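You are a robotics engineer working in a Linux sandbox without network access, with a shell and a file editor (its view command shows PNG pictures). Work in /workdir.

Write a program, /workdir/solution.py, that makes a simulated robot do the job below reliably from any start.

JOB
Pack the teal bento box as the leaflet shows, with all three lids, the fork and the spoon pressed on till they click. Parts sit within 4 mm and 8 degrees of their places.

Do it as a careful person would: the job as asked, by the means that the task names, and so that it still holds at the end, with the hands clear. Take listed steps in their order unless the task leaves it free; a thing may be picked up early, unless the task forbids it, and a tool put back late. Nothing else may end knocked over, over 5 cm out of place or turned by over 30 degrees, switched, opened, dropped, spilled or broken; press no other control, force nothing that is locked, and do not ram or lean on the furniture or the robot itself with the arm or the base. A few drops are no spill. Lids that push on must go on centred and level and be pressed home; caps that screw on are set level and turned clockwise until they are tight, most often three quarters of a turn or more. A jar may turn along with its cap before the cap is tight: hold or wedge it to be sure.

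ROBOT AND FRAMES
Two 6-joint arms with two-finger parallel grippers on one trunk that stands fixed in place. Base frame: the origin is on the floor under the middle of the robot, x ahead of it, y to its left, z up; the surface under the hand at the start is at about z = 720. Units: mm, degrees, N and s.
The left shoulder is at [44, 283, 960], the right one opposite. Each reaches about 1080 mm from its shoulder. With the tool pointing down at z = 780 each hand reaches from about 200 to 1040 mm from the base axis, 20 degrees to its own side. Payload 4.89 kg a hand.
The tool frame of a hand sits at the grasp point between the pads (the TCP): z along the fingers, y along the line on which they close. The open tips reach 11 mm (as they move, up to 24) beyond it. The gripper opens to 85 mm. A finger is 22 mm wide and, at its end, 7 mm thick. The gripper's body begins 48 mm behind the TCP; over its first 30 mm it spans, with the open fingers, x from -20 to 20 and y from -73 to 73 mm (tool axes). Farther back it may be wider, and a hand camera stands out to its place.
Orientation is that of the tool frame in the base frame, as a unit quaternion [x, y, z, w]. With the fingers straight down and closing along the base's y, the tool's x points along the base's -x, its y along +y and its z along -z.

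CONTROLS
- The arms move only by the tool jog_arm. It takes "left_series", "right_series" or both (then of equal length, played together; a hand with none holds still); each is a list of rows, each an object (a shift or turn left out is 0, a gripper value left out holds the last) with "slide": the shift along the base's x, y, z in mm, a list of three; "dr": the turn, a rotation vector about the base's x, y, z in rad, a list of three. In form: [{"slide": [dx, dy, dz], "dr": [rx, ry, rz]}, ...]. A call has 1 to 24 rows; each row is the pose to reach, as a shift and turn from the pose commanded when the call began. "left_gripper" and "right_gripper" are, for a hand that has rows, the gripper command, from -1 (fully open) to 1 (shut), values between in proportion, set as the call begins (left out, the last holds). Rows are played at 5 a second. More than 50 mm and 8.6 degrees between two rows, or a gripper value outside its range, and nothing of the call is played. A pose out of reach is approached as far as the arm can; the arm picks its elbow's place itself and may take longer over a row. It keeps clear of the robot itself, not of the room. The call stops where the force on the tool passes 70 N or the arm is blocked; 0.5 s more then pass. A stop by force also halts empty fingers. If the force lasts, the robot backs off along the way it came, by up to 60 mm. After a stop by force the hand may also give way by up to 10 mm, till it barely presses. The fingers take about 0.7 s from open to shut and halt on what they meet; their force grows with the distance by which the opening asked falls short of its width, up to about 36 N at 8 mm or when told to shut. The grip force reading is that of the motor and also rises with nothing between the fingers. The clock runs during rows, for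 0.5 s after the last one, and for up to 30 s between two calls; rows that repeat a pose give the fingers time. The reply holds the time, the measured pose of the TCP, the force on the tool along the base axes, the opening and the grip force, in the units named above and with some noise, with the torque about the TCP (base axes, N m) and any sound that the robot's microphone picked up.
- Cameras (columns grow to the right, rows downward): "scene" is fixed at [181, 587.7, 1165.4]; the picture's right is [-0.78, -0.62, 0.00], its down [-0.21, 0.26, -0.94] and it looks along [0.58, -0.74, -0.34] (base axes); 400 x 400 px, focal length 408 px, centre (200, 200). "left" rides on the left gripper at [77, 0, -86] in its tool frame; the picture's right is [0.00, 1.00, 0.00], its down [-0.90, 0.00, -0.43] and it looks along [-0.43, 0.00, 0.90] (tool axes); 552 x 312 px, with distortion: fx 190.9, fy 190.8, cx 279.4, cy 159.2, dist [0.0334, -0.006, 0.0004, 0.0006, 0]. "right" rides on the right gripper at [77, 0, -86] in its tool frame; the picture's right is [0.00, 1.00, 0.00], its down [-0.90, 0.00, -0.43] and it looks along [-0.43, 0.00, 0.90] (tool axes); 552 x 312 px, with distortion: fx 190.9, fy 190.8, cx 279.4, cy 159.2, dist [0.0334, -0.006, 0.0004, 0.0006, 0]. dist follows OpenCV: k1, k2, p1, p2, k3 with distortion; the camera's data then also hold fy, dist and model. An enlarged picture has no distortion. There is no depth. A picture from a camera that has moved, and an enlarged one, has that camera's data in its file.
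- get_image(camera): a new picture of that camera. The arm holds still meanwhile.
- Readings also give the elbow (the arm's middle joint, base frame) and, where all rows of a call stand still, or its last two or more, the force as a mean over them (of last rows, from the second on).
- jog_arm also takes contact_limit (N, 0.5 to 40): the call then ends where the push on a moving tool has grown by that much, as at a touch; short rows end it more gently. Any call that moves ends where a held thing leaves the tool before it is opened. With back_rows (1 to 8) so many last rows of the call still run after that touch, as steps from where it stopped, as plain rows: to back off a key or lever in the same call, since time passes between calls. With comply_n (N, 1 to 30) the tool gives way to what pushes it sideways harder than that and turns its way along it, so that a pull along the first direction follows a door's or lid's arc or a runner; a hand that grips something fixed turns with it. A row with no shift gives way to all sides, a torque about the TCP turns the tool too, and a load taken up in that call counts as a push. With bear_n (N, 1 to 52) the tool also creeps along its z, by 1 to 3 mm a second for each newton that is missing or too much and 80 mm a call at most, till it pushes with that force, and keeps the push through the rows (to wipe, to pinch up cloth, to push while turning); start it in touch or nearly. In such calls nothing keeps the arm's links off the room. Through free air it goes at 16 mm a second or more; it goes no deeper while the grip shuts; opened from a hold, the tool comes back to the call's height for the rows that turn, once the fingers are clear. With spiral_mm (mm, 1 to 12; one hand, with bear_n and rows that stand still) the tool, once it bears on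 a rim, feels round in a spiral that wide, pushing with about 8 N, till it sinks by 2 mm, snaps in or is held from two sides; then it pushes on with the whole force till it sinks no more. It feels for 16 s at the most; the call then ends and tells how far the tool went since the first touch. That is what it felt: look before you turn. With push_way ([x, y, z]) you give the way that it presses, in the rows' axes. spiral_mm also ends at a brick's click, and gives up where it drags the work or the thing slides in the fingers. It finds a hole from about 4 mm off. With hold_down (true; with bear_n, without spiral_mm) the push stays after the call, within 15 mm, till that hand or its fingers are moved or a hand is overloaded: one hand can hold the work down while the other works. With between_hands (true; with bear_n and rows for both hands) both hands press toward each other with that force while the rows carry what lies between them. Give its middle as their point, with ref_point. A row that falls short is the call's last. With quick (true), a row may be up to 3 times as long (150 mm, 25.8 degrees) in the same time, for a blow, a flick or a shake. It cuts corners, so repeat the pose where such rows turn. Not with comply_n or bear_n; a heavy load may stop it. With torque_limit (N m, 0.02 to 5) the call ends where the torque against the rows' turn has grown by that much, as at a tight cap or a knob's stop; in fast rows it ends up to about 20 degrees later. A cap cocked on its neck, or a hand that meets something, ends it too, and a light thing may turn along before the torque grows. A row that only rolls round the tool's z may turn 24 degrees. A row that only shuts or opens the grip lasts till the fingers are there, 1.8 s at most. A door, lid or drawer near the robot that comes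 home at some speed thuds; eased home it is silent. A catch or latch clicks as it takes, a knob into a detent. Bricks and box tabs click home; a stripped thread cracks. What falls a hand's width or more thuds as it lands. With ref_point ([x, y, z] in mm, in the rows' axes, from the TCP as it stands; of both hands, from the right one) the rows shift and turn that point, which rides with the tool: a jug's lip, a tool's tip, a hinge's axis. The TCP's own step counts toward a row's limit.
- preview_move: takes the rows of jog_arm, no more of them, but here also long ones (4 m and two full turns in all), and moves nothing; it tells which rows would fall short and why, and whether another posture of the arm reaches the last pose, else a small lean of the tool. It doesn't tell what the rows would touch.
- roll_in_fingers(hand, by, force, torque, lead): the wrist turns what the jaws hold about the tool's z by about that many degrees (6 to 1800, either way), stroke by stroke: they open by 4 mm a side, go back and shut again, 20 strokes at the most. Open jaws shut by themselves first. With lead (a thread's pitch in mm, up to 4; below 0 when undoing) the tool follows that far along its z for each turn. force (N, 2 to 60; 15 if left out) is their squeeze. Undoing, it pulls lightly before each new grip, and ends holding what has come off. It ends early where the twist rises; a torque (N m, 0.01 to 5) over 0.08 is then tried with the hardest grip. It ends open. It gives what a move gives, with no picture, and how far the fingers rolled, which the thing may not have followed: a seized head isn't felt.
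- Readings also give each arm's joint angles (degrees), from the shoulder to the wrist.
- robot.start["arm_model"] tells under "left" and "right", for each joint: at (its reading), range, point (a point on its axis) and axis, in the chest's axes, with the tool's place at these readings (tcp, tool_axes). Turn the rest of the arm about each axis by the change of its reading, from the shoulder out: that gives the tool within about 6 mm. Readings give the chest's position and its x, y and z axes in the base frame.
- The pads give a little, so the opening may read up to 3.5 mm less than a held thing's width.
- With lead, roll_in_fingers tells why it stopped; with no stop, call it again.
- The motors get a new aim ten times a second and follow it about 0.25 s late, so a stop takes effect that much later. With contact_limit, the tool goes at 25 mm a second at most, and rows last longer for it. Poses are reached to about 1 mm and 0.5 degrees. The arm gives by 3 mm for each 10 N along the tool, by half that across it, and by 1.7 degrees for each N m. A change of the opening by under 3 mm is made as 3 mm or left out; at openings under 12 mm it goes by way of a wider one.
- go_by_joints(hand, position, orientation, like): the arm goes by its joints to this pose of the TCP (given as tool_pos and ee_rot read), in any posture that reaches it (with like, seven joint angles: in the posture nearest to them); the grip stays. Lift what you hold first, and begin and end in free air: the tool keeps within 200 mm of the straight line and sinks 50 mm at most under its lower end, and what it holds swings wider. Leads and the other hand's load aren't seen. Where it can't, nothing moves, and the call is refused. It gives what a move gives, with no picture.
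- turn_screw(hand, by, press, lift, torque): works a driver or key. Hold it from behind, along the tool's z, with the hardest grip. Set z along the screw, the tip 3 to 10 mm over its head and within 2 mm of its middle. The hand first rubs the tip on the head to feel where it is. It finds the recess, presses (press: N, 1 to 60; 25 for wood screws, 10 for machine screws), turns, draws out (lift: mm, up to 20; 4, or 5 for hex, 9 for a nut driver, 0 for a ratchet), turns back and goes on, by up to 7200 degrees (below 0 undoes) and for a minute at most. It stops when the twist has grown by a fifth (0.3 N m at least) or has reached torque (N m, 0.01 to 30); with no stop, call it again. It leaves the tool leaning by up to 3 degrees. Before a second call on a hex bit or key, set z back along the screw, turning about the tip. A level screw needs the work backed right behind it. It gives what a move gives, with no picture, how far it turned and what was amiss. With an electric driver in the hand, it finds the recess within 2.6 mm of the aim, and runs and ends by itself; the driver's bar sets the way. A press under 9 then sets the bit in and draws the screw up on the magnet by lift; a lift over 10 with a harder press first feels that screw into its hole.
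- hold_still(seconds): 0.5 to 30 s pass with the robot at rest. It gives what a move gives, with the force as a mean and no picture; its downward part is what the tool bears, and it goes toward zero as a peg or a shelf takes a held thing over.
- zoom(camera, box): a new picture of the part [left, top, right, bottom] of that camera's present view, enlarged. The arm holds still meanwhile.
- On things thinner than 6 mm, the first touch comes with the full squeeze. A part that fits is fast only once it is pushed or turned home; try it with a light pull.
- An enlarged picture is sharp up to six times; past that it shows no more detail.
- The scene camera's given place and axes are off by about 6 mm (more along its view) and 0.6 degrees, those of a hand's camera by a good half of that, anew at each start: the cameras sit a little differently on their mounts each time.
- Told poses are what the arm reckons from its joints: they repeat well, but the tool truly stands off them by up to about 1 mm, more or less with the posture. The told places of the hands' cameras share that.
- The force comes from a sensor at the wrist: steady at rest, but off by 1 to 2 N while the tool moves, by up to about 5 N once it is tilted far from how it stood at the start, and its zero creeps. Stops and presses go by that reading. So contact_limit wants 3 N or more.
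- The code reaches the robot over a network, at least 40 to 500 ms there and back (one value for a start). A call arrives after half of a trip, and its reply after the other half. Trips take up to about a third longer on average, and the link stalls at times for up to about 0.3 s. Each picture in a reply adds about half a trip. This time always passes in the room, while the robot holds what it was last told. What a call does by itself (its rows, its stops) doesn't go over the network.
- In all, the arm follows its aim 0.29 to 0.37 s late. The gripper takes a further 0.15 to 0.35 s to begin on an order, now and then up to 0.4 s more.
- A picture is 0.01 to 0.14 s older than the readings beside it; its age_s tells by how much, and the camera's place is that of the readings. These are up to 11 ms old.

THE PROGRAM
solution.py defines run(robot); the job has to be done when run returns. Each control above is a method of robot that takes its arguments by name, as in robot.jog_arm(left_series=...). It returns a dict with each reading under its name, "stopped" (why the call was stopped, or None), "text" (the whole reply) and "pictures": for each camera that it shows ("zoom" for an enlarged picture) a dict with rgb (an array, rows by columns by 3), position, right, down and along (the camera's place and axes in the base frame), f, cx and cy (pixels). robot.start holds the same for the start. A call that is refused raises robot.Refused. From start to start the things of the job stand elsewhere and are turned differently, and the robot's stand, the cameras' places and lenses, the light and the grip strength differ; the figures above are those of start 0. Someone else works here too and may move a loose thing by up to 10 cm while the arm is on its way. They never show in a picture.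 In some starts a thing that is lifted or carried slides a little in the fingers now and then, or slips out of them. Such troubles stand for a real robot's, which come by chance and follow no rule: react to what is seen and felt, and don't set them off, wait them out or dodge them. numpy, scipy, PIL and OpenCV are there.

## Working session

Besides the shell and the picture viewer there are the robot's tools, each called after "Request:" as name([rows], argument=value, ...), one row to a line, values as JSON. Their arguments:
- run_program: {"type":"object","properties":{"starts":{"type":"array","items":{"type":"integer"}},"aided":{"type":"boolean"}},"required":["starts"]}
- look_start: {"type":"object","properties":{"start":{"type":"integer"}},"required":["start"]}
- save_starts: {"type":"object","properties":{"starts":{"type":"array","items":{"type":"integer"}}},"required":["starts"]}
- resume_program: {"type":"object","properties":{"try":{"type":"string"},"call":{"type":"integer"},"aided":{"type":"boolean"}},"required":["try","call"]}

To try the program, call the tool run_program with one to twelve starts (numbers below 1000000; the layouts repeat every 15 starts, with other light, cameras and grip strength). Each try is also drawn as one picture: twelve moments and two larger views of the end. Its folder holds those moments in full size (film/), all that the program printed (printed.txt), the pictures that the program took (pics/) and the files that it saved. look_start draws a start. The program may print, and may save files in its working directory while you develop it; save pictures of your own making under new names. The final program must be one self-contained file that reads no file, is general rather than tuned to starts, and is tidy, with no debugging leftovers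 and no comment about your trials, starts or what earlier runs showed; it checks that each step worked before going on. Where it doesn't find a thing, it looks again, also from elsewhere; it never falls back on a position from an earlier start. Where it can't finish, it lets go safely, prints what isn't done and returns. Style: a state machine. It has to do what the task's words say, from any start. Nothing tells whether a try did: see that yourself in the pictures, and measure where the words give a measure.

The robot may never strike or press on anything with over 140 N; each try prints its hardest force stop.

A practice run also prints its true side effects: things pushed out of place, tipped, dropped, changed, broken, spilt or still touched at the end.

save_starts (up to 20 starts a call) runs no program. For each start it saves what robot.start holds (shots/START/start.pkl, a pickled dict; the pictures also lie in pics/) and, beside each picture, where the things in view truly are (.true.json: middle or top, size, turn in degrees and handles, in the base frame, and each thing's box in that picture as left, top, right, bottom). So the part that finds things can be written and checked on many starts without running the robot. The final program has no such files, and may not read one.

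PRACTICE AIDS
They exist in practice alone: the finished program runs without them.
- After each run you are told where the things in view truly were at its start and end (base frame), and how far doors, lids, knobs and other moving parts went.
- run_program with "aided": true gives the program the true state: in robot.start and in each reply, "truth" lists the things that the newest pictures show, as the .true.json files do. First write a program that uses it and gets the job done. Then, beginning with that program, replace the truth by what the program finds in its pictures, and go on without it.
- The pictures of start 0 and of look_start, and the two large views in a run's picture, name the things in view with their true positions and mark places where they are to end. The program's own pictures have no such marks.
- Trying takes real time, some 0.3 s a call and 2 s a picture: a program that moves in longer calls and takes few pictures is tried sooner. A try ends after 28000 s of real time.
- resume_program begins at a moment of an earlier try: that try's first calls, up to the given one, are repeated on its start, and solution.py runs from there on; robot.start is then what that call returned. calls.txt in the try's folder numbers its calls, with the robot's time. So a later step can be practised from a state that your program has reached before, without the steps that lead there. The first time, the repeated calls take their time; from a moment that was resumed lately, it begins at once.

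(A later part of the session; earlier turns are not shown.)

```bash
cd /workdir; cat src/f_*.py src/g_*.py
```

```text
# ---------------------------------------------------------------------------------------------
# A hand with its camera
# ---------------------------------------------------------------------------------------------

class Blocked(Exception):
    """A move did not end where it should."""


class Hand:
    """One arm: its readings, its moves and its pictures.

    `held` is the part between its fingers, with its pose in the tool frame. `board` is the board's
    frame as this arm's joints tell it.
    """

    def __init__(self, robot, name):
        self.robot, self.name = robot, name
        self.side = 1 if name == "left" else -1
        self.lens = robot.start["pictures"][name]
        self.mount, self.white, self.board, self.held = np.zeros(7), None, None, None
        self.heard = ""
        self.read(robot.start)

    def read(self, reply):
        rotation = Rotation.from_quat(reply[self.name + "_ee_rot"]).as_matrix()
        self.pose = pose_of(reply[self.name + "_tool_pos"], rotation)
        self.width = float(np.clip(reply[self.name + "_grip_width"], 0, FULLY_OPEN + 1))
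        self.force = np.array(reply[self.name + "_contact_force"])
        self.squeeze = reply[self.name + "_grasp_force"]

    @property
    def load(self):
        """Points around what the hand carries, in the tool frame."""
        return apply(self.held.pose, self.held.kind.shell) if self.held else np.zeros((0, 3))

    def play(self, poses, opening=None, **options):
        """Moves through the poses; returns why the move was stopped, or None."""
        if opening is not None:
            options[self.name + "_gripper"] = float(np.clip(1 - 2 * opening / FULLY_OPEN, -1, 1))
        poses = [row for start, end in zip([self.pose] + poses, poses) for row in rows_between(start, end, math.ceil(
            max(distance(start, end) / 48, np.linalg.norm(turn_between(start, end)) / 0.146, 1)))]
        for first in range(0, len(poses), 24):
            rows = [{"slide": (pose[:3, 3] - self.pose[:3, 3]).tolist(), "dr": turn_between(self.pose, pose).tolist()}
                    for pose in poses[first:first + 24]]
            reply = self.robot.jog_arm(**{self.name + "_series": rows}, **options)
            self.read(reply)
            self.heard += reply["text"]
            if reply["stopped"]:
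                return reply["stopped"]
        return None

    def grip(self, opening):
        if self.play([self.pose] * 4, opening):
            self.play([self.pose] * 4, opening)

    def grips(self, kind, width):
        """Whether the jaws bear on a thing of that kind and width."""
        return self.squeeze > 0.5 and max(width - kind.give - 5, 1.2) < self.width < width + 3

    def take(self, thing, move):
        """Shuts the jaws on the thing, and tells whether they have it. A soft one is pinched as lightly as will do."""
        kind = thing.kind
        for tighter in (0, 1.2, 2.4) if kind.give else (10,):
            self.grip(move.width - kind.give - tighter)
            if self.grips(kind, move.width):
                self.held, self.heard = Thing(kind, inverse(self.pose) @ thing.pose), ""
                self.held.pose[1, 3] = inverse(move.grasp)[1, 3]
                return True
            self.grip(jaw_opening(move.width + TAKING_GAP))
        return False

    def let_go(self, opening):
        self.held = None
        self.grip(opening)

    def slide(self, goal, step=25.0, **options):
        """Moves in a straight line and settles there."""
        return self.play(straight_path(self.side, self.pose, goal, step) + [goal], **options)

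    def within_reach(self, pose, spare=4.0):
        """The pose, drawn level toward the shoulder as far as it takes to reach it."""
        inward = shift(*(2 * unit((SHOULDER * (1, self.side, 1) - pose[:3, 3]) * (1, 1, 0))))
        for _ in range(200):
            if spare_reach(self.side, pose) >= spare:
                break
            pose = inward @ pose
        return pose

    def path_through(self, corners, step=40.0):
        return [row for start, end in zip(corners, corners[1:]) for row in straight_path(self.side, start, end, step)]

    def level_for(self, corners, terrain, opening):
        """The height of the TCP at which the hand and its load clear all along the way, seen or not."""
        rows = np.array(corners[:1] + self.path_through(corners, 20.0))
        rows[:, 2, 3] = 0
        carried = np.insert(np.vstack([apply(row, self.load) for row in rows]), 3, 0, axis=1)
        balls = np.vstack([robot_balls(self.side, rows, opening).reshape(-1, 4), carried])
        return max(terrain.lift_for(balls, 12.0), BOARD_Z + 36 - np.min(balls[:, 2] - balls[:, 3])) + 12.0

    def above(self, pose, terrain, opening):
        """The pose, raised clear of all around it."""
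        level = self.level_for([pose], terrain, opening)
        return self.within_reach(shift(z=max(level - pose[2, 3], 25)) @ pose)

    def travel(self, goal, terrain, opening=None):
        """Goes up, across and down to the goal."""
        routes = []
        for back in (0, 70, 140):
            detour = [shift(x=-back) @ self.pose, shift(x=-back) @ goal] if back else []
            corners = [self.pose] + detour + [goal]
            level = self.level_for(corners, terrain, max(self.width, opening or 0))
            routes.append((max(level, self.pose[2, 3], goal[2, 3]) + back / 10, level, corners))
        _, level, corners = min(routes, key=lambda route: route[0])
        high = [self.within_reach(shift(z=max(level - corner[2, 3], 0)) @ corner) for corner in corners]
        rows = []
        for leg in ([self.pose, high[0]], high, [high[-1], goal]):
            if distance(leg[0], leg[-1]) > 2 or leg is high:
                rows += [self.within_reach(row, 1.0) for row in self.path_through(leg) + [leg[-1]]]
        stopped = self.play(rows + [goal], opening)
        if stopped or distance(self.pose, goal) > 5:
            raise Blocked(stopped or "the hand fell short of its goal")

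    def feel_to(self, goal):
        """Goes to the goal, unless it touches something; returns how far short of the goal it ended."""
        self.play(straight_path(self.side, self.pose, goal, 5.0) + [goal], contact_limit=6)
        return distance(self.pose, goal)

    def push_down(self, goal, force, firm=True):
        """Pushes slowly to the goal, if firm on against it, with that force; returns how far above it it ended."""
        beyond = shift(z=(-0.6 * force - 3) * firm) @ goal
        step = max(0.8, distance(self.pose, beyond) / 22.5)
        self.play(straight_path(self.side, self.pose, beyond, step)[:24], contact_limit=force)
        return self.pose[2, 3] - goal[2, 3]

    def rise(self, height):
        stopped = self.slide(self.within_reach(shift(z=height) @ self.pose), 20.0)
        if stopped:
            raise Blocked(stopped)

    def peer(self, eye, target, terrain, roll=None, opening=FULLY_OPEN):
        """Brings the camera to look at the target from the eye, or from as near it as the arm gets."""
        roll = roll_of(self.side, self.pose) if roll is None else roll
        inward = 20 * unit((SHOULDER * (1, self.side, 1) - eye) * (1, 1, 0))
        options = []
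        for steps in range(16):
            place = eye + steps * inward
            camera = frame_along(place, target - place + (1e-3, 0, 0))
            poses = np.array([camera @ turn("z", about) @ inverse(CAMERA) for about in range(0, 360, 10)])
            rolls, tilts = roll_of(self.side, poses), tilt_of(poses)
            able = (spare_reach(self.side, poses) > 25) & (np.abs(rolls) < ROLL_LIMIT) & (tilts < 60)
            able &= terrain.room(robot_balls(self.side, poses, FULLY_OPEN) - (0, 0, 20, 0)).min(axis=1) >= AMPLE_ROOM
            costs = steps + np.abs(rolls - roll) / 30 + (tilts / 45) ** 2
            options += list(zip(costs[able], poses[able]))
        if not options:
            raise Blocked("there is no way to look at that spot")
        self.travel(min(options, key=lambda option: option[0])[1], terrain, opening)

    def picture(self, left, top, right, bottom):
        """An enlarged picture of that part of the camera's view, with the fingers marked as hiding it."""
        reply = self.robot.zoom(camera=self.name, box=[int(left), int(top), int(right), int(bottom)])
        picture = reply["pictures"]["zoom"]
        self.heard += reply["text"]
        if self.white is None:
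            self.white = white_of(picture["rgb"])
        view = View(picture, self.pose[:3, 3], self.mount, self.white)
        view.width, self.pose = self.width, view.tool
        for body in finger_bodies(self.width):
            view.hide(apply(view.tool, body), 1.5)
        return view

    def look_at(self, points):
        """A picture that shows the points as large as it can."""
        rows, columns = np.shape(self.lens["rgb"])[:2]
        local = apply(inverse(self.pose @ CAMERA @ nudged(np.eye(4), self.mount)), points)
        pixels = local[:, :2] / np.maximum(local[:, 2:], 30) * self.lens["f"] + (self.lens["cx"], self.lens["cy"])
        low, high = np.clip([pixels.min(axis=0), pixels.max(axis=0)], 0, (columns, rows))
        half = np.clip(np.max((high - low + 8) / (columns, rows)), 0.2, 0.8) * np.array([columns, rows]) / 2
        middle = np.clip((low + high) / 2, half, (columns, rows) - half)
        return self.picture(*(middle - half), *(middle + half))


# ---------------------------------------------------------------------------------------------
# Finding the box and the parts
# ---------------------------------------------------------------------------------------------

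def find_box(view):
    """The box's pose from one picture, or None."""
    teal = ((view.mask("teal") > 0.5) & (view.clear > 0)).astype(np.uint8)
    count, labels, stats, _ = cv2.connectedComponentsWithStats(teal)
    for label in 1 + np.argsort(-stats[1:count, cv2.CC_STAT_AREA])[:3]:
        points = view.on_level(np.argwhere(labels == label)[:, ::-1], BOARD_Z + RIM / 2)
        middle, _, angle = cv2.minAreaRect(points[:, :2].astype(np.float32))
        starts = [shift(*middle, BOARD_Z) @ turn("z", (about + 90) % 180 - 90) for about in (angle, angle + 90)]
        best = max((fit(BOX, start, [view], (30, 30, 8, 0, 0, 10), 25) for start in starts), key=lambda one: one.match)
        if best.match > 0.55 and best.shown > 0.6:
            return shift(z=BOARD_Z - best.pose[2, 3]) @ best.pose
    return None


def calibrate(views, box):
    """Fits the camera's mount and the box's pose to pictures of the box and the hand's own pads."""
    def errors(values):
        for view in views + pad_views:
            view.set_mount(values[:7])
        pose = nudged(box, values[7:])
        return np.concatenate([edge_errors(edges, pose, view) for edges, view in zip(on_box, views)]
                              + [edge_errors(edges, view.tool, view) for edges, view in zip(on_pads, pad_views)])

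    spread = np.array([4, 4, 4, 0.01, 0.01, 0.01, 0.004, 15, 15, 0.3, 1e-6, 1e-6, 0.03])
    values, pad_views = np.zeros(13), [copy(view) for view in views]
    for reach in (12, 9, 6, 4, 3, 2, 1.5, 1.2):
        on_box, on_pads = [], []
        for view, pad_view in zip(views, pad_views):
            bodies = finger_bodies(view.width)
            for one, hiding, margin in ((view, bodies, reach / 2), (pad_view, bodies[2:], 1.0)):
                one.set_mount(values[:7])
                one.clear = np.ones_like(one.clear)
                for body in hiding:
                    one.hide(apply(one.tool, body), margin)
            on_box.append(find_edges(BOX, nudged(box, values[7:]), view, reach))
            on_pads.append(find_edges(Outline(("dark",), bodies[:2], shade=1), view.tool, pad_view, reach * 0.7))
        values = solve(errors, values, spread, reach / 2)
    seen = sum(edges["seen"] for edges in on_box + on_pads)
    return values[:7], Fit(nudged(box, values[7:]), np.sum(np.abs(errors(values)) < 0.8) / max(seen, 1), 1.0)


def plainest(*fits):
    """The first of the fits that matches about as well as any."""
    return next(one for one in fits if one.match >= max(other.match for other in fits) - 0.07)


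def levelled(kind, pose, levels=()):
    """The pose, turned level about the thing's middle and set down on the nearest of the levels."""
    frame = resting_frame(kind, pose)[1]
    middle = apply(inverse(frame) @ pose, kind.middle)
    flat = shift(*apply(pose, kind.middle)) @ turn("z", heading(frame)) @ shift(*-middle)
    flat[2, 3] = min(levels, key=lambda level: abs(level - flat[2, 3]), default=flat[2, 3])
    return flat @ inverse(frame) @ pose


def measure(kind, pose, views, terrain, levels, reach=8.0):
    """Fits a thing near the pose: flat on one of the levels, unless it plainly lies otherwise."""
    def fit_from(start, reach, rise, tilt):
        return fit(kind.outline, start, views, (reach, reach, rise, tilt, tilt, 10), reach, terrain)

    level = fit_from(levelled(kind, pose), reach, 4, 0)
    free = max(fit_from(level.pose, 2.4, 3, 10), fit_from(pose, 3, 3, 10), fit_from(pose, reach, reach, 10),
               key=lambda one: one.match)
    level = max(level, fit_from(levelled(kind, free.pose), 2.4, 3, 0), key=lambda one: one.match)
    return plainest(fit_from(levelled(kind, level.pose, levels), 2.4, 0, 0), level, free)


def measure_held(kind, held, width, view):
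    """Fits a thing between the pads, where it may have slid or swung; poses are in the tool frame."""
    squash = min((view.width + 1.2) / width, 1) if kind.soft else 1
    shape = pose_of(rotation=held[:3, :3].T @ np.diag([1, squash, 1]) @ held[:3, :3])
    shape = shift(*kind.middle) @ shape @ shift(*-kind.middle)
    fits = []
    for spread, reach in (((0.5, 0.1, 0.2, 0, 0, 0), 2), ((3, 0.1, 3, 0, 0, 0), 6), ((4, 0.3, 4, 1, 10, 1), 4),
                          ((6, 0.3, 6, 1, 15, 1), 9), ((10, 0.3, 10, 1, 25, 1), 18)):
        fits.append(fit(kind.outline, view.tool @ held @ shape, [view], spread, reach, axes=view.tool[:3, :3]))
    best = plainest(*fits)
    return Fit(inverse(view.tool) @ best.pose @ np.linalg.inv(shape), best.match, best.shown)


def colour_share(kind, pose, views, terrain):
    """The share of the thing's visible inside that has its colours, in the view that shows most of them."""
    points = apply(pose, kind.filling)
    shares = [0.0]
    for view in views:
        pixels = view.project(points)
        seen = (view.sample(view.clear, pixels) > 0.99) & terrain.shows(points, view.eye)
        if seen.mean() > 0.3:
            shares.append(float(view.sample(view.mask(*kind.outline.colours), pixels)[seen].mean()))
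    return max(shares)


def still_there(kind, pose, views, terrain):
    """False if the views plainly show that the thing is no longer at the pose."""
    found = fit(kind.outline, pose, views, (2, 2, 0, 0, 0, 2), 3, terrain)
    return found.shown < 0.25 or (found.match > 0.4 and distance(found.pose, pose) < 3)


def hide_lookalikes(view, kind, things):
    """Marks the things that have the kind's colours as hiding what is behind them."""
    for thing in things:
        if view.sample(view.mask(*kind.outline.colours), view.project(apply(thing.pose, thing.kind.skin))).mean() > 0.4:
            for body in thing.bodies():
                view.hide(body, 1.5)


class Likeness:
    """Rates many poses of a thing at once by how its colours fill the views around a spot."""

    WAYS = circle(1, 0, 12)[:, :2]

    def __init__(self, kind, spot, views, terrain):
        self.kind, self.corner = kind, spot[:2] - (kind.radius + 90)
        ticks = np.arange(0, 2 * kind.radius + 180, 1.5)
        cells = block(ticks + self.corner[0], ticks + self.corner[1], (0,))
        self.heights = terrain.height(cells).reshape(len(ticks), -1).astype(np.float32)
        self.sights = [sight for sight in (self.sight(view, spot) for view in views) if sight]

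    def ground(self, points):
        cells = np.clip(np.round((points[..., :2] - self.corner) / 1.5).astype(int), 0, len(self.heights) - 1)
        return self.heights[cells[..., 0], cells[..., 1]]

    def sight(self, view, spot):
        """What a view tells: the thing's blob, the distance from it, and down to what height each pixel sees."""
        scale = view.focal / view.depth(spot)
        blob = ((view.mask(*self.kind.outline.colours) > 0.5) & (view.clear > 0)).astype(np.uint8)
        blob = cv2.morphologyEx(blob, cv2.MORPH_OPEN, np.ones((3, 3)))
        _, labels, stats, middles = cv2.connectedComponentsWithStats(cv2.morphologyEx(blob, cv2.MORPH_CLOSE, np.ones((5, 5))))
        areas = stats[:, cv2.CC_STAT_AREA] / scale ** 2
        areas *= np.linalg.norm(middles - view.project(spot), axis=1) / scale < self.kind.radius + 30
        areas[0] = 0
        if areas.max() < 25:
            return None
        blob = (areas > 0.2 * areas.max())[labels]
        outside = cv2.distanceTransform((~blob & (view.clear > 0)).astype(np.uint8), cv2.DIST_L2, 3) / scale
        pixels = np.argwhere(np.ones_like(blob[::3, ::3]))[:, ::-1] * 3
        floor = np.full(len(pixels), TABLE_Z - 20, np.float32)
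        for z in np.arange(self.heights.min(), min(self.heights.max(), BOARD_Z + 90), 1.5):
            floor[self.ground(view.on_level(pixels, z)) >= z - 0.1] = z
        floor = cv2.resize(floor.reshape(blob[::3, ::3].shape), None, fx=3, fy=3, interpolation=cv2.INTER_NEAREST)
        inside = np.argwhere(blob)[:, ::-1]
        return view, scale, outside, floor, (inside @ self.WAYS.T).max(axis=0), inside.mean(axis=0)

    def middle(self):
        """The point nearest to the rays through the middles of the blobs."""
        matrix, target = 1e-4 * np.eye(3), np.zeros(3)
        for view, *_, pixel in self.sights:
            point = view.on_level(pixel, BOARD_Z + 20)[0]
            off_ray = np.eye(3) - 0.98 * np.outer(*[unit(point - view.eye)] * 2)
            matrix, target = matrix + off_ray, target + (off_ray + 1e-4 * np.eye(3) / len(self.sights)) @ point
        return np.linalg.solve(matrix, target)

    def misfit(self, poses):
        """Roughly in mm: how far the thing sticks out of the blobs, falls short of them, sinks in or floats."""
        points = self.kind.skin @ np.swapaxes(poses[:, :3, :3], 1, 2) + poses[:, None, :3, 3]
        heights = points[..., 2] - self.ground(points)
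        total = np.zeros(len(poses))
        for view, scale, outside, floor, reach, _ in self.sights:
            pixels = view.project(points)
            seen = points[..., 2] > view.sample(floor, pixels) - 4
            total += 3 * np.mean(np.where(seen, np.minimum(view.sample(outside, pixels), 12), 0.2), axis=1)
            total += np.mean(np.clip((reach - (pixels @ self.WAYS.T).max(axis=1)) / scale, 0, 12), axis=1)
        sunk, floating = np.clip(-heights - 4, 0, 6).mean(axis=1), np.clip(heights.min(axis=1) - 2, 0, 15)
        return total / len(self.sights) + 2 * sunk + 0.15 * floating

    def best_poses(self, count):
        """Lets a crowd of poses creep toward a better fit; returns the best that differ from each other."""
        def strewn(poses, mm, degrees):
            turns = Rotation.from_rotvec(random.normal(0, math.radians(degrees), (len(poses), 3))).as_matrix()
            moved = poses.copy()
            moved[:, :3, :3] = turns @ poses[:, :3, :3]
            moved[:, :3, 3] += (poses - moved)[:, :3, :3] @ self.kind.middle + random.normal(0, mm, (len(poses), 3))
            return moved

        random = np.random.default_rng(0)
        crowd = strewn(np.repeat(shift(*(self.middle() - self.kind.middle))[None], 4000, axis=0), 3, 360)
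        crowd = crowd[np.argsort(self.misfit(crowd))[:60]]
        for size in np.geomspace(7, 0.4, 16):
            brood = np.stack([crowd] + [strewn(crowd, size, min(2.2 * size, 70 * size / self.kind.radius)) for _ in range(24)])
            misfits = self.misfit(brood.reshape(-1, 4, 4)).reshape(brood.shape[:2])
            crowd = brood[misfits.argmin(axis=0), np.arange(len(crowd))]
        best = []
        for pose in crowd[np.argsort(misfits.min(axis=0))]:
            gaps = [cdist(apply(pose, self.kind.skin), apply(other, self.kind.skin)).min(axis=1).mean() for other in best]
            if len(best) < count and min(gaps, default=np.inf) > 0.14 * self.kind.radius:
                best.append(pose)
        return best


def search_pose(kind, spot, views, terrain, levels):
    """The fit of a thing that lies anyhow near the spot, or None."""
    likeness = Likeness(kind, spot, views, terrain)
    if not likeness.sights:
        return None
    starts = [kind.turned(pose, about) for pose in likeness.best_poses(4) for about in (UPRIGHT, OVERTURNED)
              if not kind.reversible or (pose @ about)[2, 2] >= 0]
    fits = [measure(kind, start, views, terrain, levels, 4.0) for start in starts]
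    misfits = likeness.misfit(np.array([one.pose for one in fits]))
    scores = [one.match - misfit / 8 + 0.02 * one.pose[2, 2] for one, misfit in zip(fits, misfits)]
    return fits[np.argmax(scores)] if max(scores) > 0.15 else None


CELL = 2.0


def footprint(bodies, shape, origin):
    """The cells that the bodies cover, seen from above, in a map that begins at `origin`."""
    cells = np.zeros(shape, np.uint8)
    for body in bodies:
        corners = np.round(16 * (body[:, :2] - origin)[:, ::-1] / CELL).astype(np.int32)
        cv2.fillConvexPoly(cells, cv2.convexHull(corners), 1, shift=4)
    return cells


def widened(cells, margin):
    return cv2.dilate(cells, np.ones((2 * margin + 1,) * 2, np.uint8))


@cache
def stencils(kind):
    """The poses in which a thing is laid out about the origin, each with a filter that answers to it."""
    half = math.ceil(kind.radius / CELL) + 5
    found = []
    for about in range(0, 360, 15) if kind is PICK else range(0, min(360 // len(kind.turns), 180), 6):
        pose = turn("z", about) @ kind.settled(LYING if kind is PICK else UPRIGHT)
        inside = footprint([apply(pose, body) for body in kind.outline.bodies], (2 * half + 1,) * 2, -half * CELL)
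        ring = widened(inside, 4) - inside
        found.append((pose, (inside / inside.sum() - 0.6 * ring / ring.sum()).astype(np.float32)))
    return found


class TableMap:
    """The table seen from above, put together from several views."""

    def __init__(self, views, box, things):
        self.views, self.box, self.things = views, box, list(things)
        xs, ys = np.arange(-280, 260, CELL), np.arange(-480, 480, CELL)
        cells = block(xs, ys, (0,)).reshape(len(xs), len(ys), 3)
        self.origin = cells[0, 0, :2].copy()
        self.leaflet = (cells[..., 0] > 185) & (np.abs(cells[..., 1]) < 250)
        self.ground = apply(box, cells)
        heights = Terrain(box, things).height(self.ground).astype(np.float32)
        self.ground[..., 2] = cv2.medianBlur(cv2.morphologyEx(heights, cv2.MORPH_OPEN, np.ones((8, 8))), 3)

    def count(self, kind):
        return sum(thing.kind is kind for thing in self.things)

    def cells_of(self, bodies):
        return footprint([apply(inverse(self.box), body) for body in bodies], self.leaflet.shape, self.origin)

    def colour(self, colours, height):
        """How much of the colours lies at that height over each cell, known things and the leaflet aside."""
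        total, weight = 0.0, 0.01
        for view in self.views:
            pixels = view.project(self.ground + height * UP)
            clear = view.sample(view.clear, pixels)
            total, weight = total + clear * view.sample(view.mask(*colours), pixels), weight + clear
        colour = total / weight * ~self.leaflet
        for thing in self.things:
            cells = self.cells_of(thing.bodies())
            if np.sum(colour * cells) > 0.2 * cells.sum():
                colour *= 1 - widened(cells, 2)
        return colour

    def likely_poses(self, kind, count):
        poses, filters = zip(*stencils(kind))
        colour = self.colour(kind.outline.colours, apply(poses[0], kind.outline.bodies[0])[:, 2].mean())
        scores = np.array([cv2.filter2D(colour, -1, one, borderType=cv2.BORDER_CONSTANT) for one in filters])
        best, found = scores.max(axis=0), []
        while len(found) < count and best.max() > 0.15:
            cell = np.unravel_index(np.argmax(best), best.shape)
            rest = poses[np.argmax(scores[:, cell[0], cell[1]])]
            found.append(pose_of(self.ground[cell], self.box[:3, :3]) @ rest)
            best[widened(self.cells_of([apply(found[-1], kind.points)]), 6) > 0] = 0
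        return found

    def confirm(self, kind, pose, terrain):
        """The best fit of a thing at the pose, either way round; None unless outline and colour agree."""
        views = [view for view in self.views
                 if view.sample(view.clear, view.project(apply(pose, kind.filling))).mean() > 0.3]
        if not views:
            return None
        middle = shift(*apply(pose, kind.middle))
        lopsided = len(kind.turns) == 1 or kind is PICK
        starts = [middle @ turn("z", about) @ inverse(middle) @ pose for about in (0, 180)[:1 + lopsided]]
        best = max((fit(kind.outline, start, views, (8, 8, 5, 6, 6, 8), 8, terrain) for start in starts),
                   key=lambda one: one.match)
        return best if best.match > 0.45 and colour_share(kind, best.pose, views, terrain) > 0.65 else None

    def find(self, kind, count):
        """Adds up to `count` things of the kind, lying as they are laid out, to the known things."""
        terrain = Terrain(self.box, [thing for thing in self.things if thing.packed])
        fits = [self.confirm(kind, pose, terrain) for pose in self.likely_poses(kind, count + 2)]
        for one in sorted(filter(None, fits), key=lambda one: -one.match):
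            thing = Thing(kind, one.pose)
            if count and all(np.linalg.norm(thing.middle - other.middle) > 12 for other in self.things):
                self.things.append(thing)
                count -= 1

    def guess(self, kind, blanks):
        """Adds a vague thing where most of the kind's colour is left, away from the spots that proved blank.

        Tells whether there is such a place.
        """
        guesses = []
        for height in (3, 15, 30):
            colour = cv2.GaussianBlur(self.colour(kind.outline.colours, height), (0, 0), min(kind.radius / 3, 12) / CELL)
            for blank in blanks:
                colour *= np.linalg.norm(self.ground - blank, axis=2) > 35
            cell = np.unravel_index(np.argmax(colour), colour.shape)
            guesses.append((colour[cell], self.ground[cell] + height * UP))
        share, spot = max(guesses, key=lambda guess: guess[0])
        if share > 0.04:
            self.things.append(Thing(kind, shift(*(spot - kind.middle)), vague=True))
        return share > 0.04
```

```bash
cd /workdir; cat src/h_*.py
```

```text
# ---------------------------------------------------------------------------------------------
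# The job
# ---------------------------------------------------------------------------------------------

@dataclass(eq=False)
class Step:
    """One part's place, given in the frame of the box or of the part of the `base` step.

    The part meets its seat `entry` mm above its place, and the jaws let go of it `short` mm above
    it. If it is then too high or has yet to click, the shut fingers press on its `spot` with `force`.
    """
    name: str
    kind: Kind
    offset: np.ndarray
    entry: float
    base: "Step" = None
    short: float = 0.0
    spot: tuple = None
    force: float = 15.0
    clicks: bool = False
    thing: Thing = None
    tries: int = 0


def leaflet_steps():
    """The steps in the leaflet's order. The back of the box is +x, and its left is +y."""
    def seated(name, kind, x, y):
        return Step(name, kind, shift(x * SEAT_X, y * SEAT_Y, FLOOR), 5)

    dividers = [Step(name + " divider", DIVIDER, shift(0, y * SLOT_Y, FLOOR), RIM - FLOOR, spot=(0, 0, 36))
                for name, y in (("right", -1), ("left", 1))]
    pots = [seated("pepper pot", PEPPER_POT, 1, -1), seated("tofu pot", TOFU_POT, -1, -1)]
    lids = [Step(one.name + "'s lid", POT_LID, shift(z=22), 6, one, 0, (0, 0, 9.5), 35, True) for one in pots]
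    cups = [seated("carrot cup", CARROT_CUP, 1, 0), seated("broccoli cup", BROCCOLI_CUP, -1, 0)]
    wraps = [seated("back wrap", WRAP, 1, 1), seated("front wrap", WRAP, -1, 1)]
    picks = [Step(one.name + "'s pick", PICK, shift(z=4.2), 21, one, 8, (0, 0, 35), 5) for one in wraps]
    lid = Step("big lid", BIG_LID, shift(z=42.7) @ turn("z", 90), 5.5, None, 0, (0, 0, 35), 38, True)
    ice = Step("ice pack", ICE_PACK, shift(0, -TRAY_Y, 11), 6, lid)
    cutlery = [Step(kind.name, kind, shift(-1, y, 15), 10, lid, 0, (14, 0, 9.2), 35, True)
               for kind, y in ((FORK, FORK_Y), (SPOON, SPOON_Y))]
    return dividers + pots + lids + cups + wraps + picks + [lid, ice] + cutlery


SEARCH_ORDER = (BIG_LID, ICE_PACK, POT_LID, SPOON, CARROT_CUP, BROCCOLI_CUP, FORK, PEPPER_POT, TOFU_POT, DIVIDER,
                WRAP, PICK)
SURVEY_TARGETS = ((70, 110), (50, 340), (-160, 340), (-160, 110))
SURVEY_EYES = ((0, 0, 390), (-120, 60, 330), (40, -110, 330), (-60, -40, 460))
# Where a part that does not enter its seat is tried next.
RETRY_SHIFTS = ((0, 0), (0, 0), (1.1, 0.3), (-1.1, -0.3), (-0.3, 1.3), (0.3, -1.3))
MOST_TRIES, MOST_TROUBLES = 16, 60


class Packer:
    """The state machine. Each state is a method that returns the next state, or None at the end.

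    choose, sight, grasp, carry, set_down, release, check, judge and press put one part in its place.
    survey, examine, make_room, hand_over, put_aside and recover deal with parts that have gone astray.
    """

    def __init__(self, robot):
        self.robot = robot
        self.hands = {side: Hand(robot, name) for side, name in ((1, "left"), (-1, "right"))}
        self.hand = self.hands[-1]
        self.steps, self.things = leaflet_steps(), []
        self.blanks = {kind: [] for kind in SEARCH_ORDER}
        self.step = self.thing = self.move = self.examined = None
        self.surveys = self.troubles = self.setbacks = self.presses = 0
        self.inspected = False

    def run(self):
        state = self.seek_box
        while state is not None and self.troubles < MOST_TROUBLES + 5:
            try:
                state = state()
            except (Blocked, self.robot.Refused) as trouble:
                print("Trouble:", trouble)
                self.troubles += 1
                state = self.recover
        undone = [step.name for step in self.steps if step.thing is None]
        print("Not done: " + ", ".join(undone) if undone else "The box is packed.")

    # What the states share

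    def terrain(self, *without):
        return Terrain(self.hand.box, [thing for thing in self.things if thing not in without])

    def home_of(self, step):
        return (step.base.thing.pose if step.base else self.hand.box) @ step.offset

    def levels(self, *more):
        """The heights that things are known to rest on: the table, the board and the cutlery rests."""
        return [self.hand.box[2, 3] + level for level in (TABLE_Z - BOARD_Z, 0, 8)] + list(more)

    def over_box(self, thing):
        return bool(np.all(np.abs(apply(inverse(self.hand.box), thing.middle)[:2]) < (85, 120)))

    def errors_of(self, thing, step):
        """How far the thing is beside and above the step's place, and how far it is turned from it."""
        home = self.home_of(step)
        off = apply(inverse(home), thing.middle) - thing.kind.middle
        turned = min(np.linalg.norm(turn_between(pose, thing.pose)) for pose in alike(thing.kind, [home]))
        return math.hypot(*off[:2]), off[2], lean(thing.pose) if thing.kind.turns is ROUND else math.degrees(turned)

    def unpack(self, thing):
        """Counts the thing, and what sits on it, as loose again and in need of a new look."""
        for step in self.steps:
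            if step.thing and (step.thing is thing or step.base and step.base.thing is None):
                step.thing.packed, step.thing.vague, step.thing = False, True, None

    def park(self, hand):
        home = shift(430, 450 * hand.side, 1030) @ DOWN
        if distance(hand.pose, home) > 20:
            hand.travel(home, self.terrain())

    def reckon_for(self, hand):
        """Makes that hand the working one, and tells all poses as its joints would."""
        change, self.hand = hand.box @ inverse(self.hand.box), hand
        for thing in self.things:
            thing.pose = change @ thing.pose
        for move in filter(None, (self.move, self.move and self.move.onward)):
            move.place = change @ move.place

    def use(self, side):
        """Goes on with that side's hand, the other being out of its way."""
        self.park(self.hands[-side])
        self.reckon_for(self.hands[side])

    def look_over(self, tool, points, terrain, opening=None, sides=(1, 0)):
        """Pictures of the points from over the tool pose (0) and from a little to its side (1)."""
        inward = np.sign(tool[:3, 1] @ (SHOULDER * (1, self.hand.side, 1) - tool[:3, 3]))
        away = (50 * inward * tool[:3, 1] - 25 * tool[:3, 0]) * (1, 1, 0) + 20 * UP
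        views = []
        for share in sides:
            aside = shift(*(share * away)) @ tool
            self.hand.travel(self.hand.above(aside, terrain, opening or self.hand.width), terrain, opening)
            views.append(self.hand.look_at(np.vstack([points, apply(self.hand.pose, self.hand.load)])))
        return views

    def look_around(self, spot, radius):
        """Pictures from four sides of all within the radius of the spot."""
        self.use(1 if spot[1] > -40 else -1)
        terrain, views = self.terrain(), []
        for x, y in ((-1, -1), (-1, 1), (1, 1), (1, -1)):
            self.hand.peer(spot + (165 + radius / 2) * np.array([0.3 * x, 0.3 * y, 1]), spot, terrain)
            views.append(self.hand.look_at(spot + np.vstack([circle(radius, -15), circle(radius, 15)])))
        return views

    def begin(self, thing, move):
        """Takes a planned move in hand."""
        self.thing, self.move, self.setbacks, self.presses, thing.vague = thing, move, 0, 0, False
        self.use(move.side)
        return self.grasp if thing is self.examined else self.sight

    # Getting to know the table

    def seek_box(self):
        for hand in self.hands.values():
            hand.slide(shift(430, 450 * hand.side, 1030) @ DOWN, 40, opening=FULLY_OPEN)
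        for x, y in product((640, 520, 740), (-80, 150, -300)):
            self.hand.slide(self.hand.within_reach(shift(x, y, 1080) @ DOWN, 20), 40)
            box = find_box(self.hand.picture(60, 60, 500, 309))
            if box is not None:
                for hand in self.hands.values():
                    hand.box = box
                return self.calibrate_cameras
        print("The teal box is not in sight.")
        return None

    def calibrate_cameras(self):
        for side in (-1, 1):
            self.use(side)
            hand, terrain, views = self.hand, self.terrain(), []
            for (x, y, z), roll, opening in (((-90, 0, 290), 0, 85), ((0, 90, 300), -80, 70), ((-60, 30, 420), 0, 55),
                                             ((-40, -60, 290), 80, 40), ((30, 20, 330), 155, 25)):
                hand.peer(hand.box[:3, 3] + (x, y * side, z), hand.box[:3, 3] + 40 * UP, terrain, roll * side, opening)
                views.append(hand.picture(130, 80, 430, 250))
            mount, found = calibrate(views, hand.box)
            if found.match < 0.6:
                raise Blocked("the box's outline does not fit the pictures")
            hand.mount, hand.box = mount, found.pose
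        return self.survey

    def survey(self):
        """Looks over the whole table for the loose parts, each time from other places."""
        views = []
        for side in (self.hand.side, -self.hand.side):
            self.use(side)
            hand, terrain = self.hand, self.terrain()
            for x, y in SURVEY_TARGETS:
                target = apply(hand.box, (x, y * side, 0))
                hand.peer(target + np.multiply(SURVEY_EYES[self.surveys % len(SURVEY_EYES)], (1, side, 1)), target, terrain)
                views.append(hand.picture(135, 78, 425, 242))
        table = TableMap(views, self.hand.box, [thing for thing in self.things if thing.packed])
        needed = [step.kind for step in self.steps]
        for kind in SEARCH_ORDER:
            if table.count(kind) < needed.count(kind):
                table.find(kind, needed.count(kind) - table.count(kind))
        for kind in SEARCH_ORDER:
            if table.count(kind) < needed.count(kind) and not table.guess(kind, self.blanks[kind]):
                self.blanks[kind].clear()
        for thing in table.things if self.surveys else ():
            same = [old for old in self.things if old.kind is thing.kind and np.linalg.norm(old.middle - thing.middle) < 7]
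            thing.pose, thing.vague = (same[0].pose, same[0].vague) if same else (thing.pose, True)
        self.things, self.surveys = table.things, self.surveys + 1
        return self.choose

    def examine(self):
        """Finds out how a part lies that has been moved or has fallen."""
        thing = self.thing
        views = self.look_around(thing.middle, thing.kind.radius + 35)
        others = [other for other in self.things if other is not thing and not other.vague]
        for view in views:
            hide_lookalikes(view, thing.kind, others)
        found = search_pose(thing.kind, thing.middle, views, Terrain(self.hand.box, others), self.levels())
        if found is None:
            self.blanks[thing.kind].append(thing.middle)
            self.things.remove(thing)
            return self.survey
        thing.pose, thing.vague, self.examined, self.presses = found.pose, False, thing, 0
        return self.judge

    def inspect(self):
        """Makes sure that what has been packed is still in its place."""
        lidded = any(step.kind is BIG_LID and step.thing for step in self.steps)
        views = self.look_around(self.hand.box[:3, 3] + (50 if lidded else 30) * UP, 125)
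        for step in self.steps:
            thing = step.thing
            if thing and lidded == (BIG_LID in (step.kind, step.base and step.base.kind)):
                if not still_there(thing.kind, thing.pose, views, self.terrain(thing)):
                    self.unpack(thing)
        self.inspected = True
        return self.choose

    # Packing one part

    def choose(self):
        """Takes the next step in hand, and picks the part, the hand and the grasp for it."""
        step = self.step = next((step for step in self.steps if step.thing is None), None)
        if not self.inspected and (step is None or step.kind is BIG_LID):
            return self.inspect
        if step is None or step.tries >= MOST_TRIES or self.troubles >= MOST_TROUBLES:
            return self.finish
        step.tries += 1
        loose = [thing for thing in self.things if not thing.packed]
        wanted = [thing for thing in loose if self.over_box(thing)] or [thing for thing in loose if thing.kind is step.kind]
        if not wanted:
            return self.survey
        self.thing = max(wanted, key=lambda thing: (thing.kind is step.kind, thing.vague))
        if self.thing.vague:
            return self.examine
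        place, box = self.home_of(step) @ shift(z=step.short), self.hand.box
        plans = [(thing, plan_move(thing.kind, thing.pose, place, box, self.terrain(thing)))
                 for thing in wanted if thing.kind is step.kind]
        if not any(move for _, move in plans):
            plans = [(thing, plan_aside(thing.kind, thing.pose, box, self.terrain(thing))) for thing in wanted]
        plans = [plan for plan in plans if plan[1]]
        return self.begin(*min(plans, key=lambda plan: plan[1].cost)) if plans else self.make_room

    def sight(self):
        """Measures the part from close by."""
        thing, move = self.thing, self.move
        views = self.look_over(thing.pose @ move.grasp, apply(thing.pose, 1.2 * thing.kind.shell), self.terrain(),
                               jaw_opening(move.width + 36))
        terrain = self.terrain(thing)
        found = measure(thing.kind, thing.pose, views, terrain, self.levels())
        if found.match < 0.5 or colour_share(thing.kind, found.pose, views[1:], terrain) < 0.5:
            self.things.remove(thing)
            return self.survey
        before, thing.pose = thing.pose @ move.grasp, found.pose
        cost, room = rate_poses(move.side, np.array([before, thing.pose @ move.grasp]), move.width + TAKING_GAP, terrain)
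        move.room, self.examined = room[1], thing
        return self.grasp if cost[1] < cost[0] + 6 else self.choose

    def grasp(self):
        hand, thing, move = self.hand, self.thing, self.move
        tool, opening = thing.pose @ move.grasp, jaw_opening(move.width + TAKING_GAP + move.room)
        self.examined, thing.clicked = None, False
        hand.travel(hand.above(tool, self.terrain(), opening), self.terrain(), opening)
        if hand.feel_to(tool) > 3:
            raise Blocked("the fingers met something on their way down")
        if not hand.take(thing, move):
            hand.let_go(opening)
            raise Blocked("the fingers did not close on the " + thing.kind.name)
        return self.carry

    def carry(self):
        """Brings the part over its place, and measures both it and what it goes onto."""
        hand, thing, move, held = self.hand, self.thing, self.move, self.hand.held
        terrain = self.terrain(thing)
        view, = self.look_over(move.place @ inverse(held.pose), apply(move.place, 1.3 * thing.kind.shell), terrain, sides=(0,))
        found = measure_held(thing.kind, held.pose, move.width, view)
        if found.match > 0.5:
            held.pose = found.pose
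        if move.onward:
            return self.hand_over
        if self.step.base and not move.staged:
            for solid in thing.kind.solids:
                view.hide(apply(view.tool @ held.pose, solid), 2.0)
            base = self.step.base.thing
            found = fit(base.kind.outline, base.pose, [view], (1, 1, 0, 0, 0, 0.3), 2.4, self.terrain(thing, base))
            if found.match > 0.6 and found.shown > 0.2:
                move.place, base.pose = found.pose @ inverse(base.pose) @ move.place, found.pose
        as_held = [replace(move, cost=0, grasp=inverse(held.pose))]
        self.move = (plan_setting(as_held, [move.place], terrain)
                     or plan_setting(as_held, alike(thing.kind, [move.place]), terrain) or move)
        return self.set_down

    def set_down(self):
        """Lowers the part into its seat."""
        hand, step, kind, staged = self.hand, self.step, self.thing.kind, self.move.staged
        terrain = self.terrain(self.thing)
        tool = shift(*RETRY_SHIFTS[self.setbacks % len(RETRY_SHIFTS)]) @ self.move.place @ inverse(hand.held.pose)
        hand.travel(hand.above(tool, terrain, hand.width), terrain)
        if kind is DIVIDER and not staged:
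            tool = self.thread_in(tool)
        elif hand.feel_to(shift(z=3 if staged else 3 + step.entry - step.short) @ tool) > (8 if staged else 3):
            raise Blocked("the " + kind.name + " met something on its way down")
        gently = staged or kind.soft or kind is PICK
        if hand.push_down(tool, 5 if gently else 8, not gently) > 3.5 and not staged:
            raise Blocked("the " + kind.name + " did not enter its seat")
        return self.release

    def thread_in(self, tool):
        """A divider is nearly as long as the box is wide: it passes the rim askew and is then turned square."""
        hand, held, free, length = self.hand, self.hand.held.pose, self.hand.force, self.move.place[:3, 0]
        square = shift(z=RIM - FLOOR - 4) @ tool
        askew = max((square @ held @ turn("z", about) @ inverse(held) for about in (18, -18)),
                    key=lambda pose: min(spare_reach(hand.side, pose), ROLL_LIMIT - abs(roll_of(hand.side, pose))))
        hand.slide(shift(z=9) @ askew)
        if hand.feel_to(askew) > 3:
            raise Blocked("the divider met something on its way down")
        hand.play(rows_between(askew, square, 9) + [square])
        push = (hand.force - free) @ length
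        return shift(*(0.7 * np.sign(push) * (abs(push) > 1.5) * length)) @ shift(*(hand.pose - square)[:2, 3]) @ tool

    def release(self):
        hand, thing = self.hand, self.thing
        thing.pose = hand.pose @ hand.held.pose
        room = rate_poses(hand.side, hand.pose[None], self.move.width + LEAVING_GAP, self.terrain(thing))[1][0]
        hand.let_go(jaw_opening(self.move.width + LEAVING_GAP + max(room, 0)))
        hand.rise(HOVER)
        return self.check

    def check(self):
        """Measures the part where it was let go."""
        hand, thing = self.hand, self.thing
        views = self.look_over(shift(z=-HOVER) @ hand.pose, apply(thing.pose, 1.2 * thing.kind.shell), self.terrain(),
                               jaw_opening(thing.kind.rests[0].holds[0].width + 36), (0, 1))
        levels = self.levels() if self.move and self.move.staged else [self.home_of(self.step)[2, 3]]
        found = measure(thing.kind, thing.pose, views, self.terrain(thing), levels)
        if found.match < 0.5:
            thing.vague = True
            return self.examine
        thing.pose, self.examined = found.pose, thing
        thing.clicked |= "snap" in hand.heard or "click" in hand.heard
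        return self.judge

    def judge(self):
        """Decides from the part's measured pose whether it is home, is to be pressed or is to be taken up again."""
        thing, step = self.thing, self.step
        if thing.kind is not step.kind:
            return self.choose
        aside, high, turned = self.errors_of(thing, step)
        if aside > 3 or turned > 10 or high > step.entry + 2:
            return self.choose
        settled = thing.clicked or not step.clicks or (self.presses == 2 and step.tries > 2)
        if settled and math.hypot(aside, high) < 3.2 and high < (2.5 if step.spot else 1.7) and turned < 5:
            step.thing, thing.packed, self.inspected = thing, True, False
        elif step.spot and self.presses < 2:
            return self.press
        return self.choose

    def press(self):
        """Presses the part home with the shut fingers."""
        thing, step = self.thing, self.step
        depth = max(self.errors_of(thing, step)[1], 0)
        for side in (self.hand.side, -self.hand.side):
            self.use(side)
            tool = plan_press(apply(thing.pose, step.spot) - depth * UP, side, self.terrain(thing))
            if tool is not None:
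                hand, self.presses, self.examined = self.hand, self.presses + 1, None
                self.move, hand.heard = None, ""
                hand.travel(hand.above(shift(z=depth) @ tool, self.terrain(), 0), self.terrain(), 0)
                hand.feel_to(shift(z=depth + 3) @ tool)
                thing.pose = shift(z=np.clip(hand.push_down(tool, step.force), 0, depth) - depth) @ thing.pose
                hand.rise(HOVER)
                return self.check
        return self.choose

    # Putting things right

    def hand_over(self):
        """The other hand takes the part over, coming in along its own fingers."""
        giver, taker, thing, move = self.hand, self.hands[-self.hand.side], self.thing, self.move
        terrain, opening = self.terrain(thing), jaw_opening(move.onward.width + PASSING_GAP)
        giver.travel(move.place @ inverse(giver.held.pose), terrain)
        thing.pose = giver.pose @ giver.held.pose
        self.reckon_for(taker)
        try:
            tool = thing.pose @ move.onward.grasp
            taker.travel(tool @ shift(z=-100), terrain, opening)
            taker.slide(tool @ shift(z=-30))
            taken = taker.feel_to(tool) < 3 and taker.take(thing, move.onward)
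        finally:
            if taker.held:
                self.move, idle, opening = move.onward, giver, jaw_opening(move.width + PASSING_GAP)
            else:
                self.reckon_for(giver)
                idle = taker
            idle.let_go(opening)
            idle.slide(idle.pose @ shift(z=-100))
            self.park(idle)
        if not taken:
            raise Blocked("the other hand did not get hold of the " + thing.kind.name)
        return self.carry

    def make_room(self):
        """Moves the nearest neighbour of a part that the fingers cannot get at."""
        points = apply(self.thing.pose, self.thing.kind.skin)
        bases = [step.base.thing for step in self.steps if step.base and step.thing]
        gaps = {other: cdist(points, apply(other.pose, other.kind.skin)).min() for other in self.things
                if other is not self.thing and other not in bases and other.kind not in (DIVIDER, BIG_LID)}
        for other in sorted((other for other in gaps if gaps[other] < 45), key=gaps.get):
            move = plan_aside(other.kind, other.pose, self.hand.box, self.terrain(other))
            if move:
                self.unpack(other)
                return self.begin(other, move)
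        self.things.remove(self.thing)
        return self.survey

    def put_aside(self):
        """Brings the held part to a free spot, so that it can be taken anew."""
        hand, kind, terrain = self.hand, self.thing.kind, self.terrain(self.thing)
        as_held = [replace(self.move, cost=0, grasp=inverse(hand.held.pose), staged=True, onward=None)]
        for pose in [rest.pose for rest in kind.rests] + [hand.pose @ hand.held.pose]:
            spots = staging_places(kind, pose, hand.box, terrain)
            move = spots and plan_setting(as_held, alike(kind, spots), terrain)
            if move:
                self.move = move
                return self.carry
        hand.feel_to(shift(z=-120) @ hand.pose)
        return self.release

    def recover(self):
        """Draws the hand back. What it still holds is tried again; else the table is surveyed anew."""
        hand = self.hand
        if not all(hand.mount.any() for hand in self.hands.values()):
            return self.seek_box if self.troubles < 8 else None
        hand.play([hand.pose] * 2)
        if hand.held and hand.grips(hand.held.kind, self.move.width):
            self.setbacks += 1
            if self.setbacks > 2 * len(RETRY_SHIFTS):
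                hand.feel_to(shift(z=-120) @ hand.pose)
                return self.release
            hand.rise(HOVER / 2)
            return self.carry if self.setbacks < len(RETRY_SHIFTS) and self.troubles < MOST_TROUBLES else self.put_aside
        if hand.held:
            hand.let_go(jaw_opening(self.move.width + TAKING_GAP + 4))
        if self.thing in self.things and not self.thing.packed:
            self.things.remove(self.thing)
        hand.rise(HOVER)
        return self.survey if self.troubles < MOST_TROUBLES else self.finish

    def finish(self):
        for hand in self.hands.values():
            self.park(hand)
        return None


def run(robot):
    Packer(robot).run()
```

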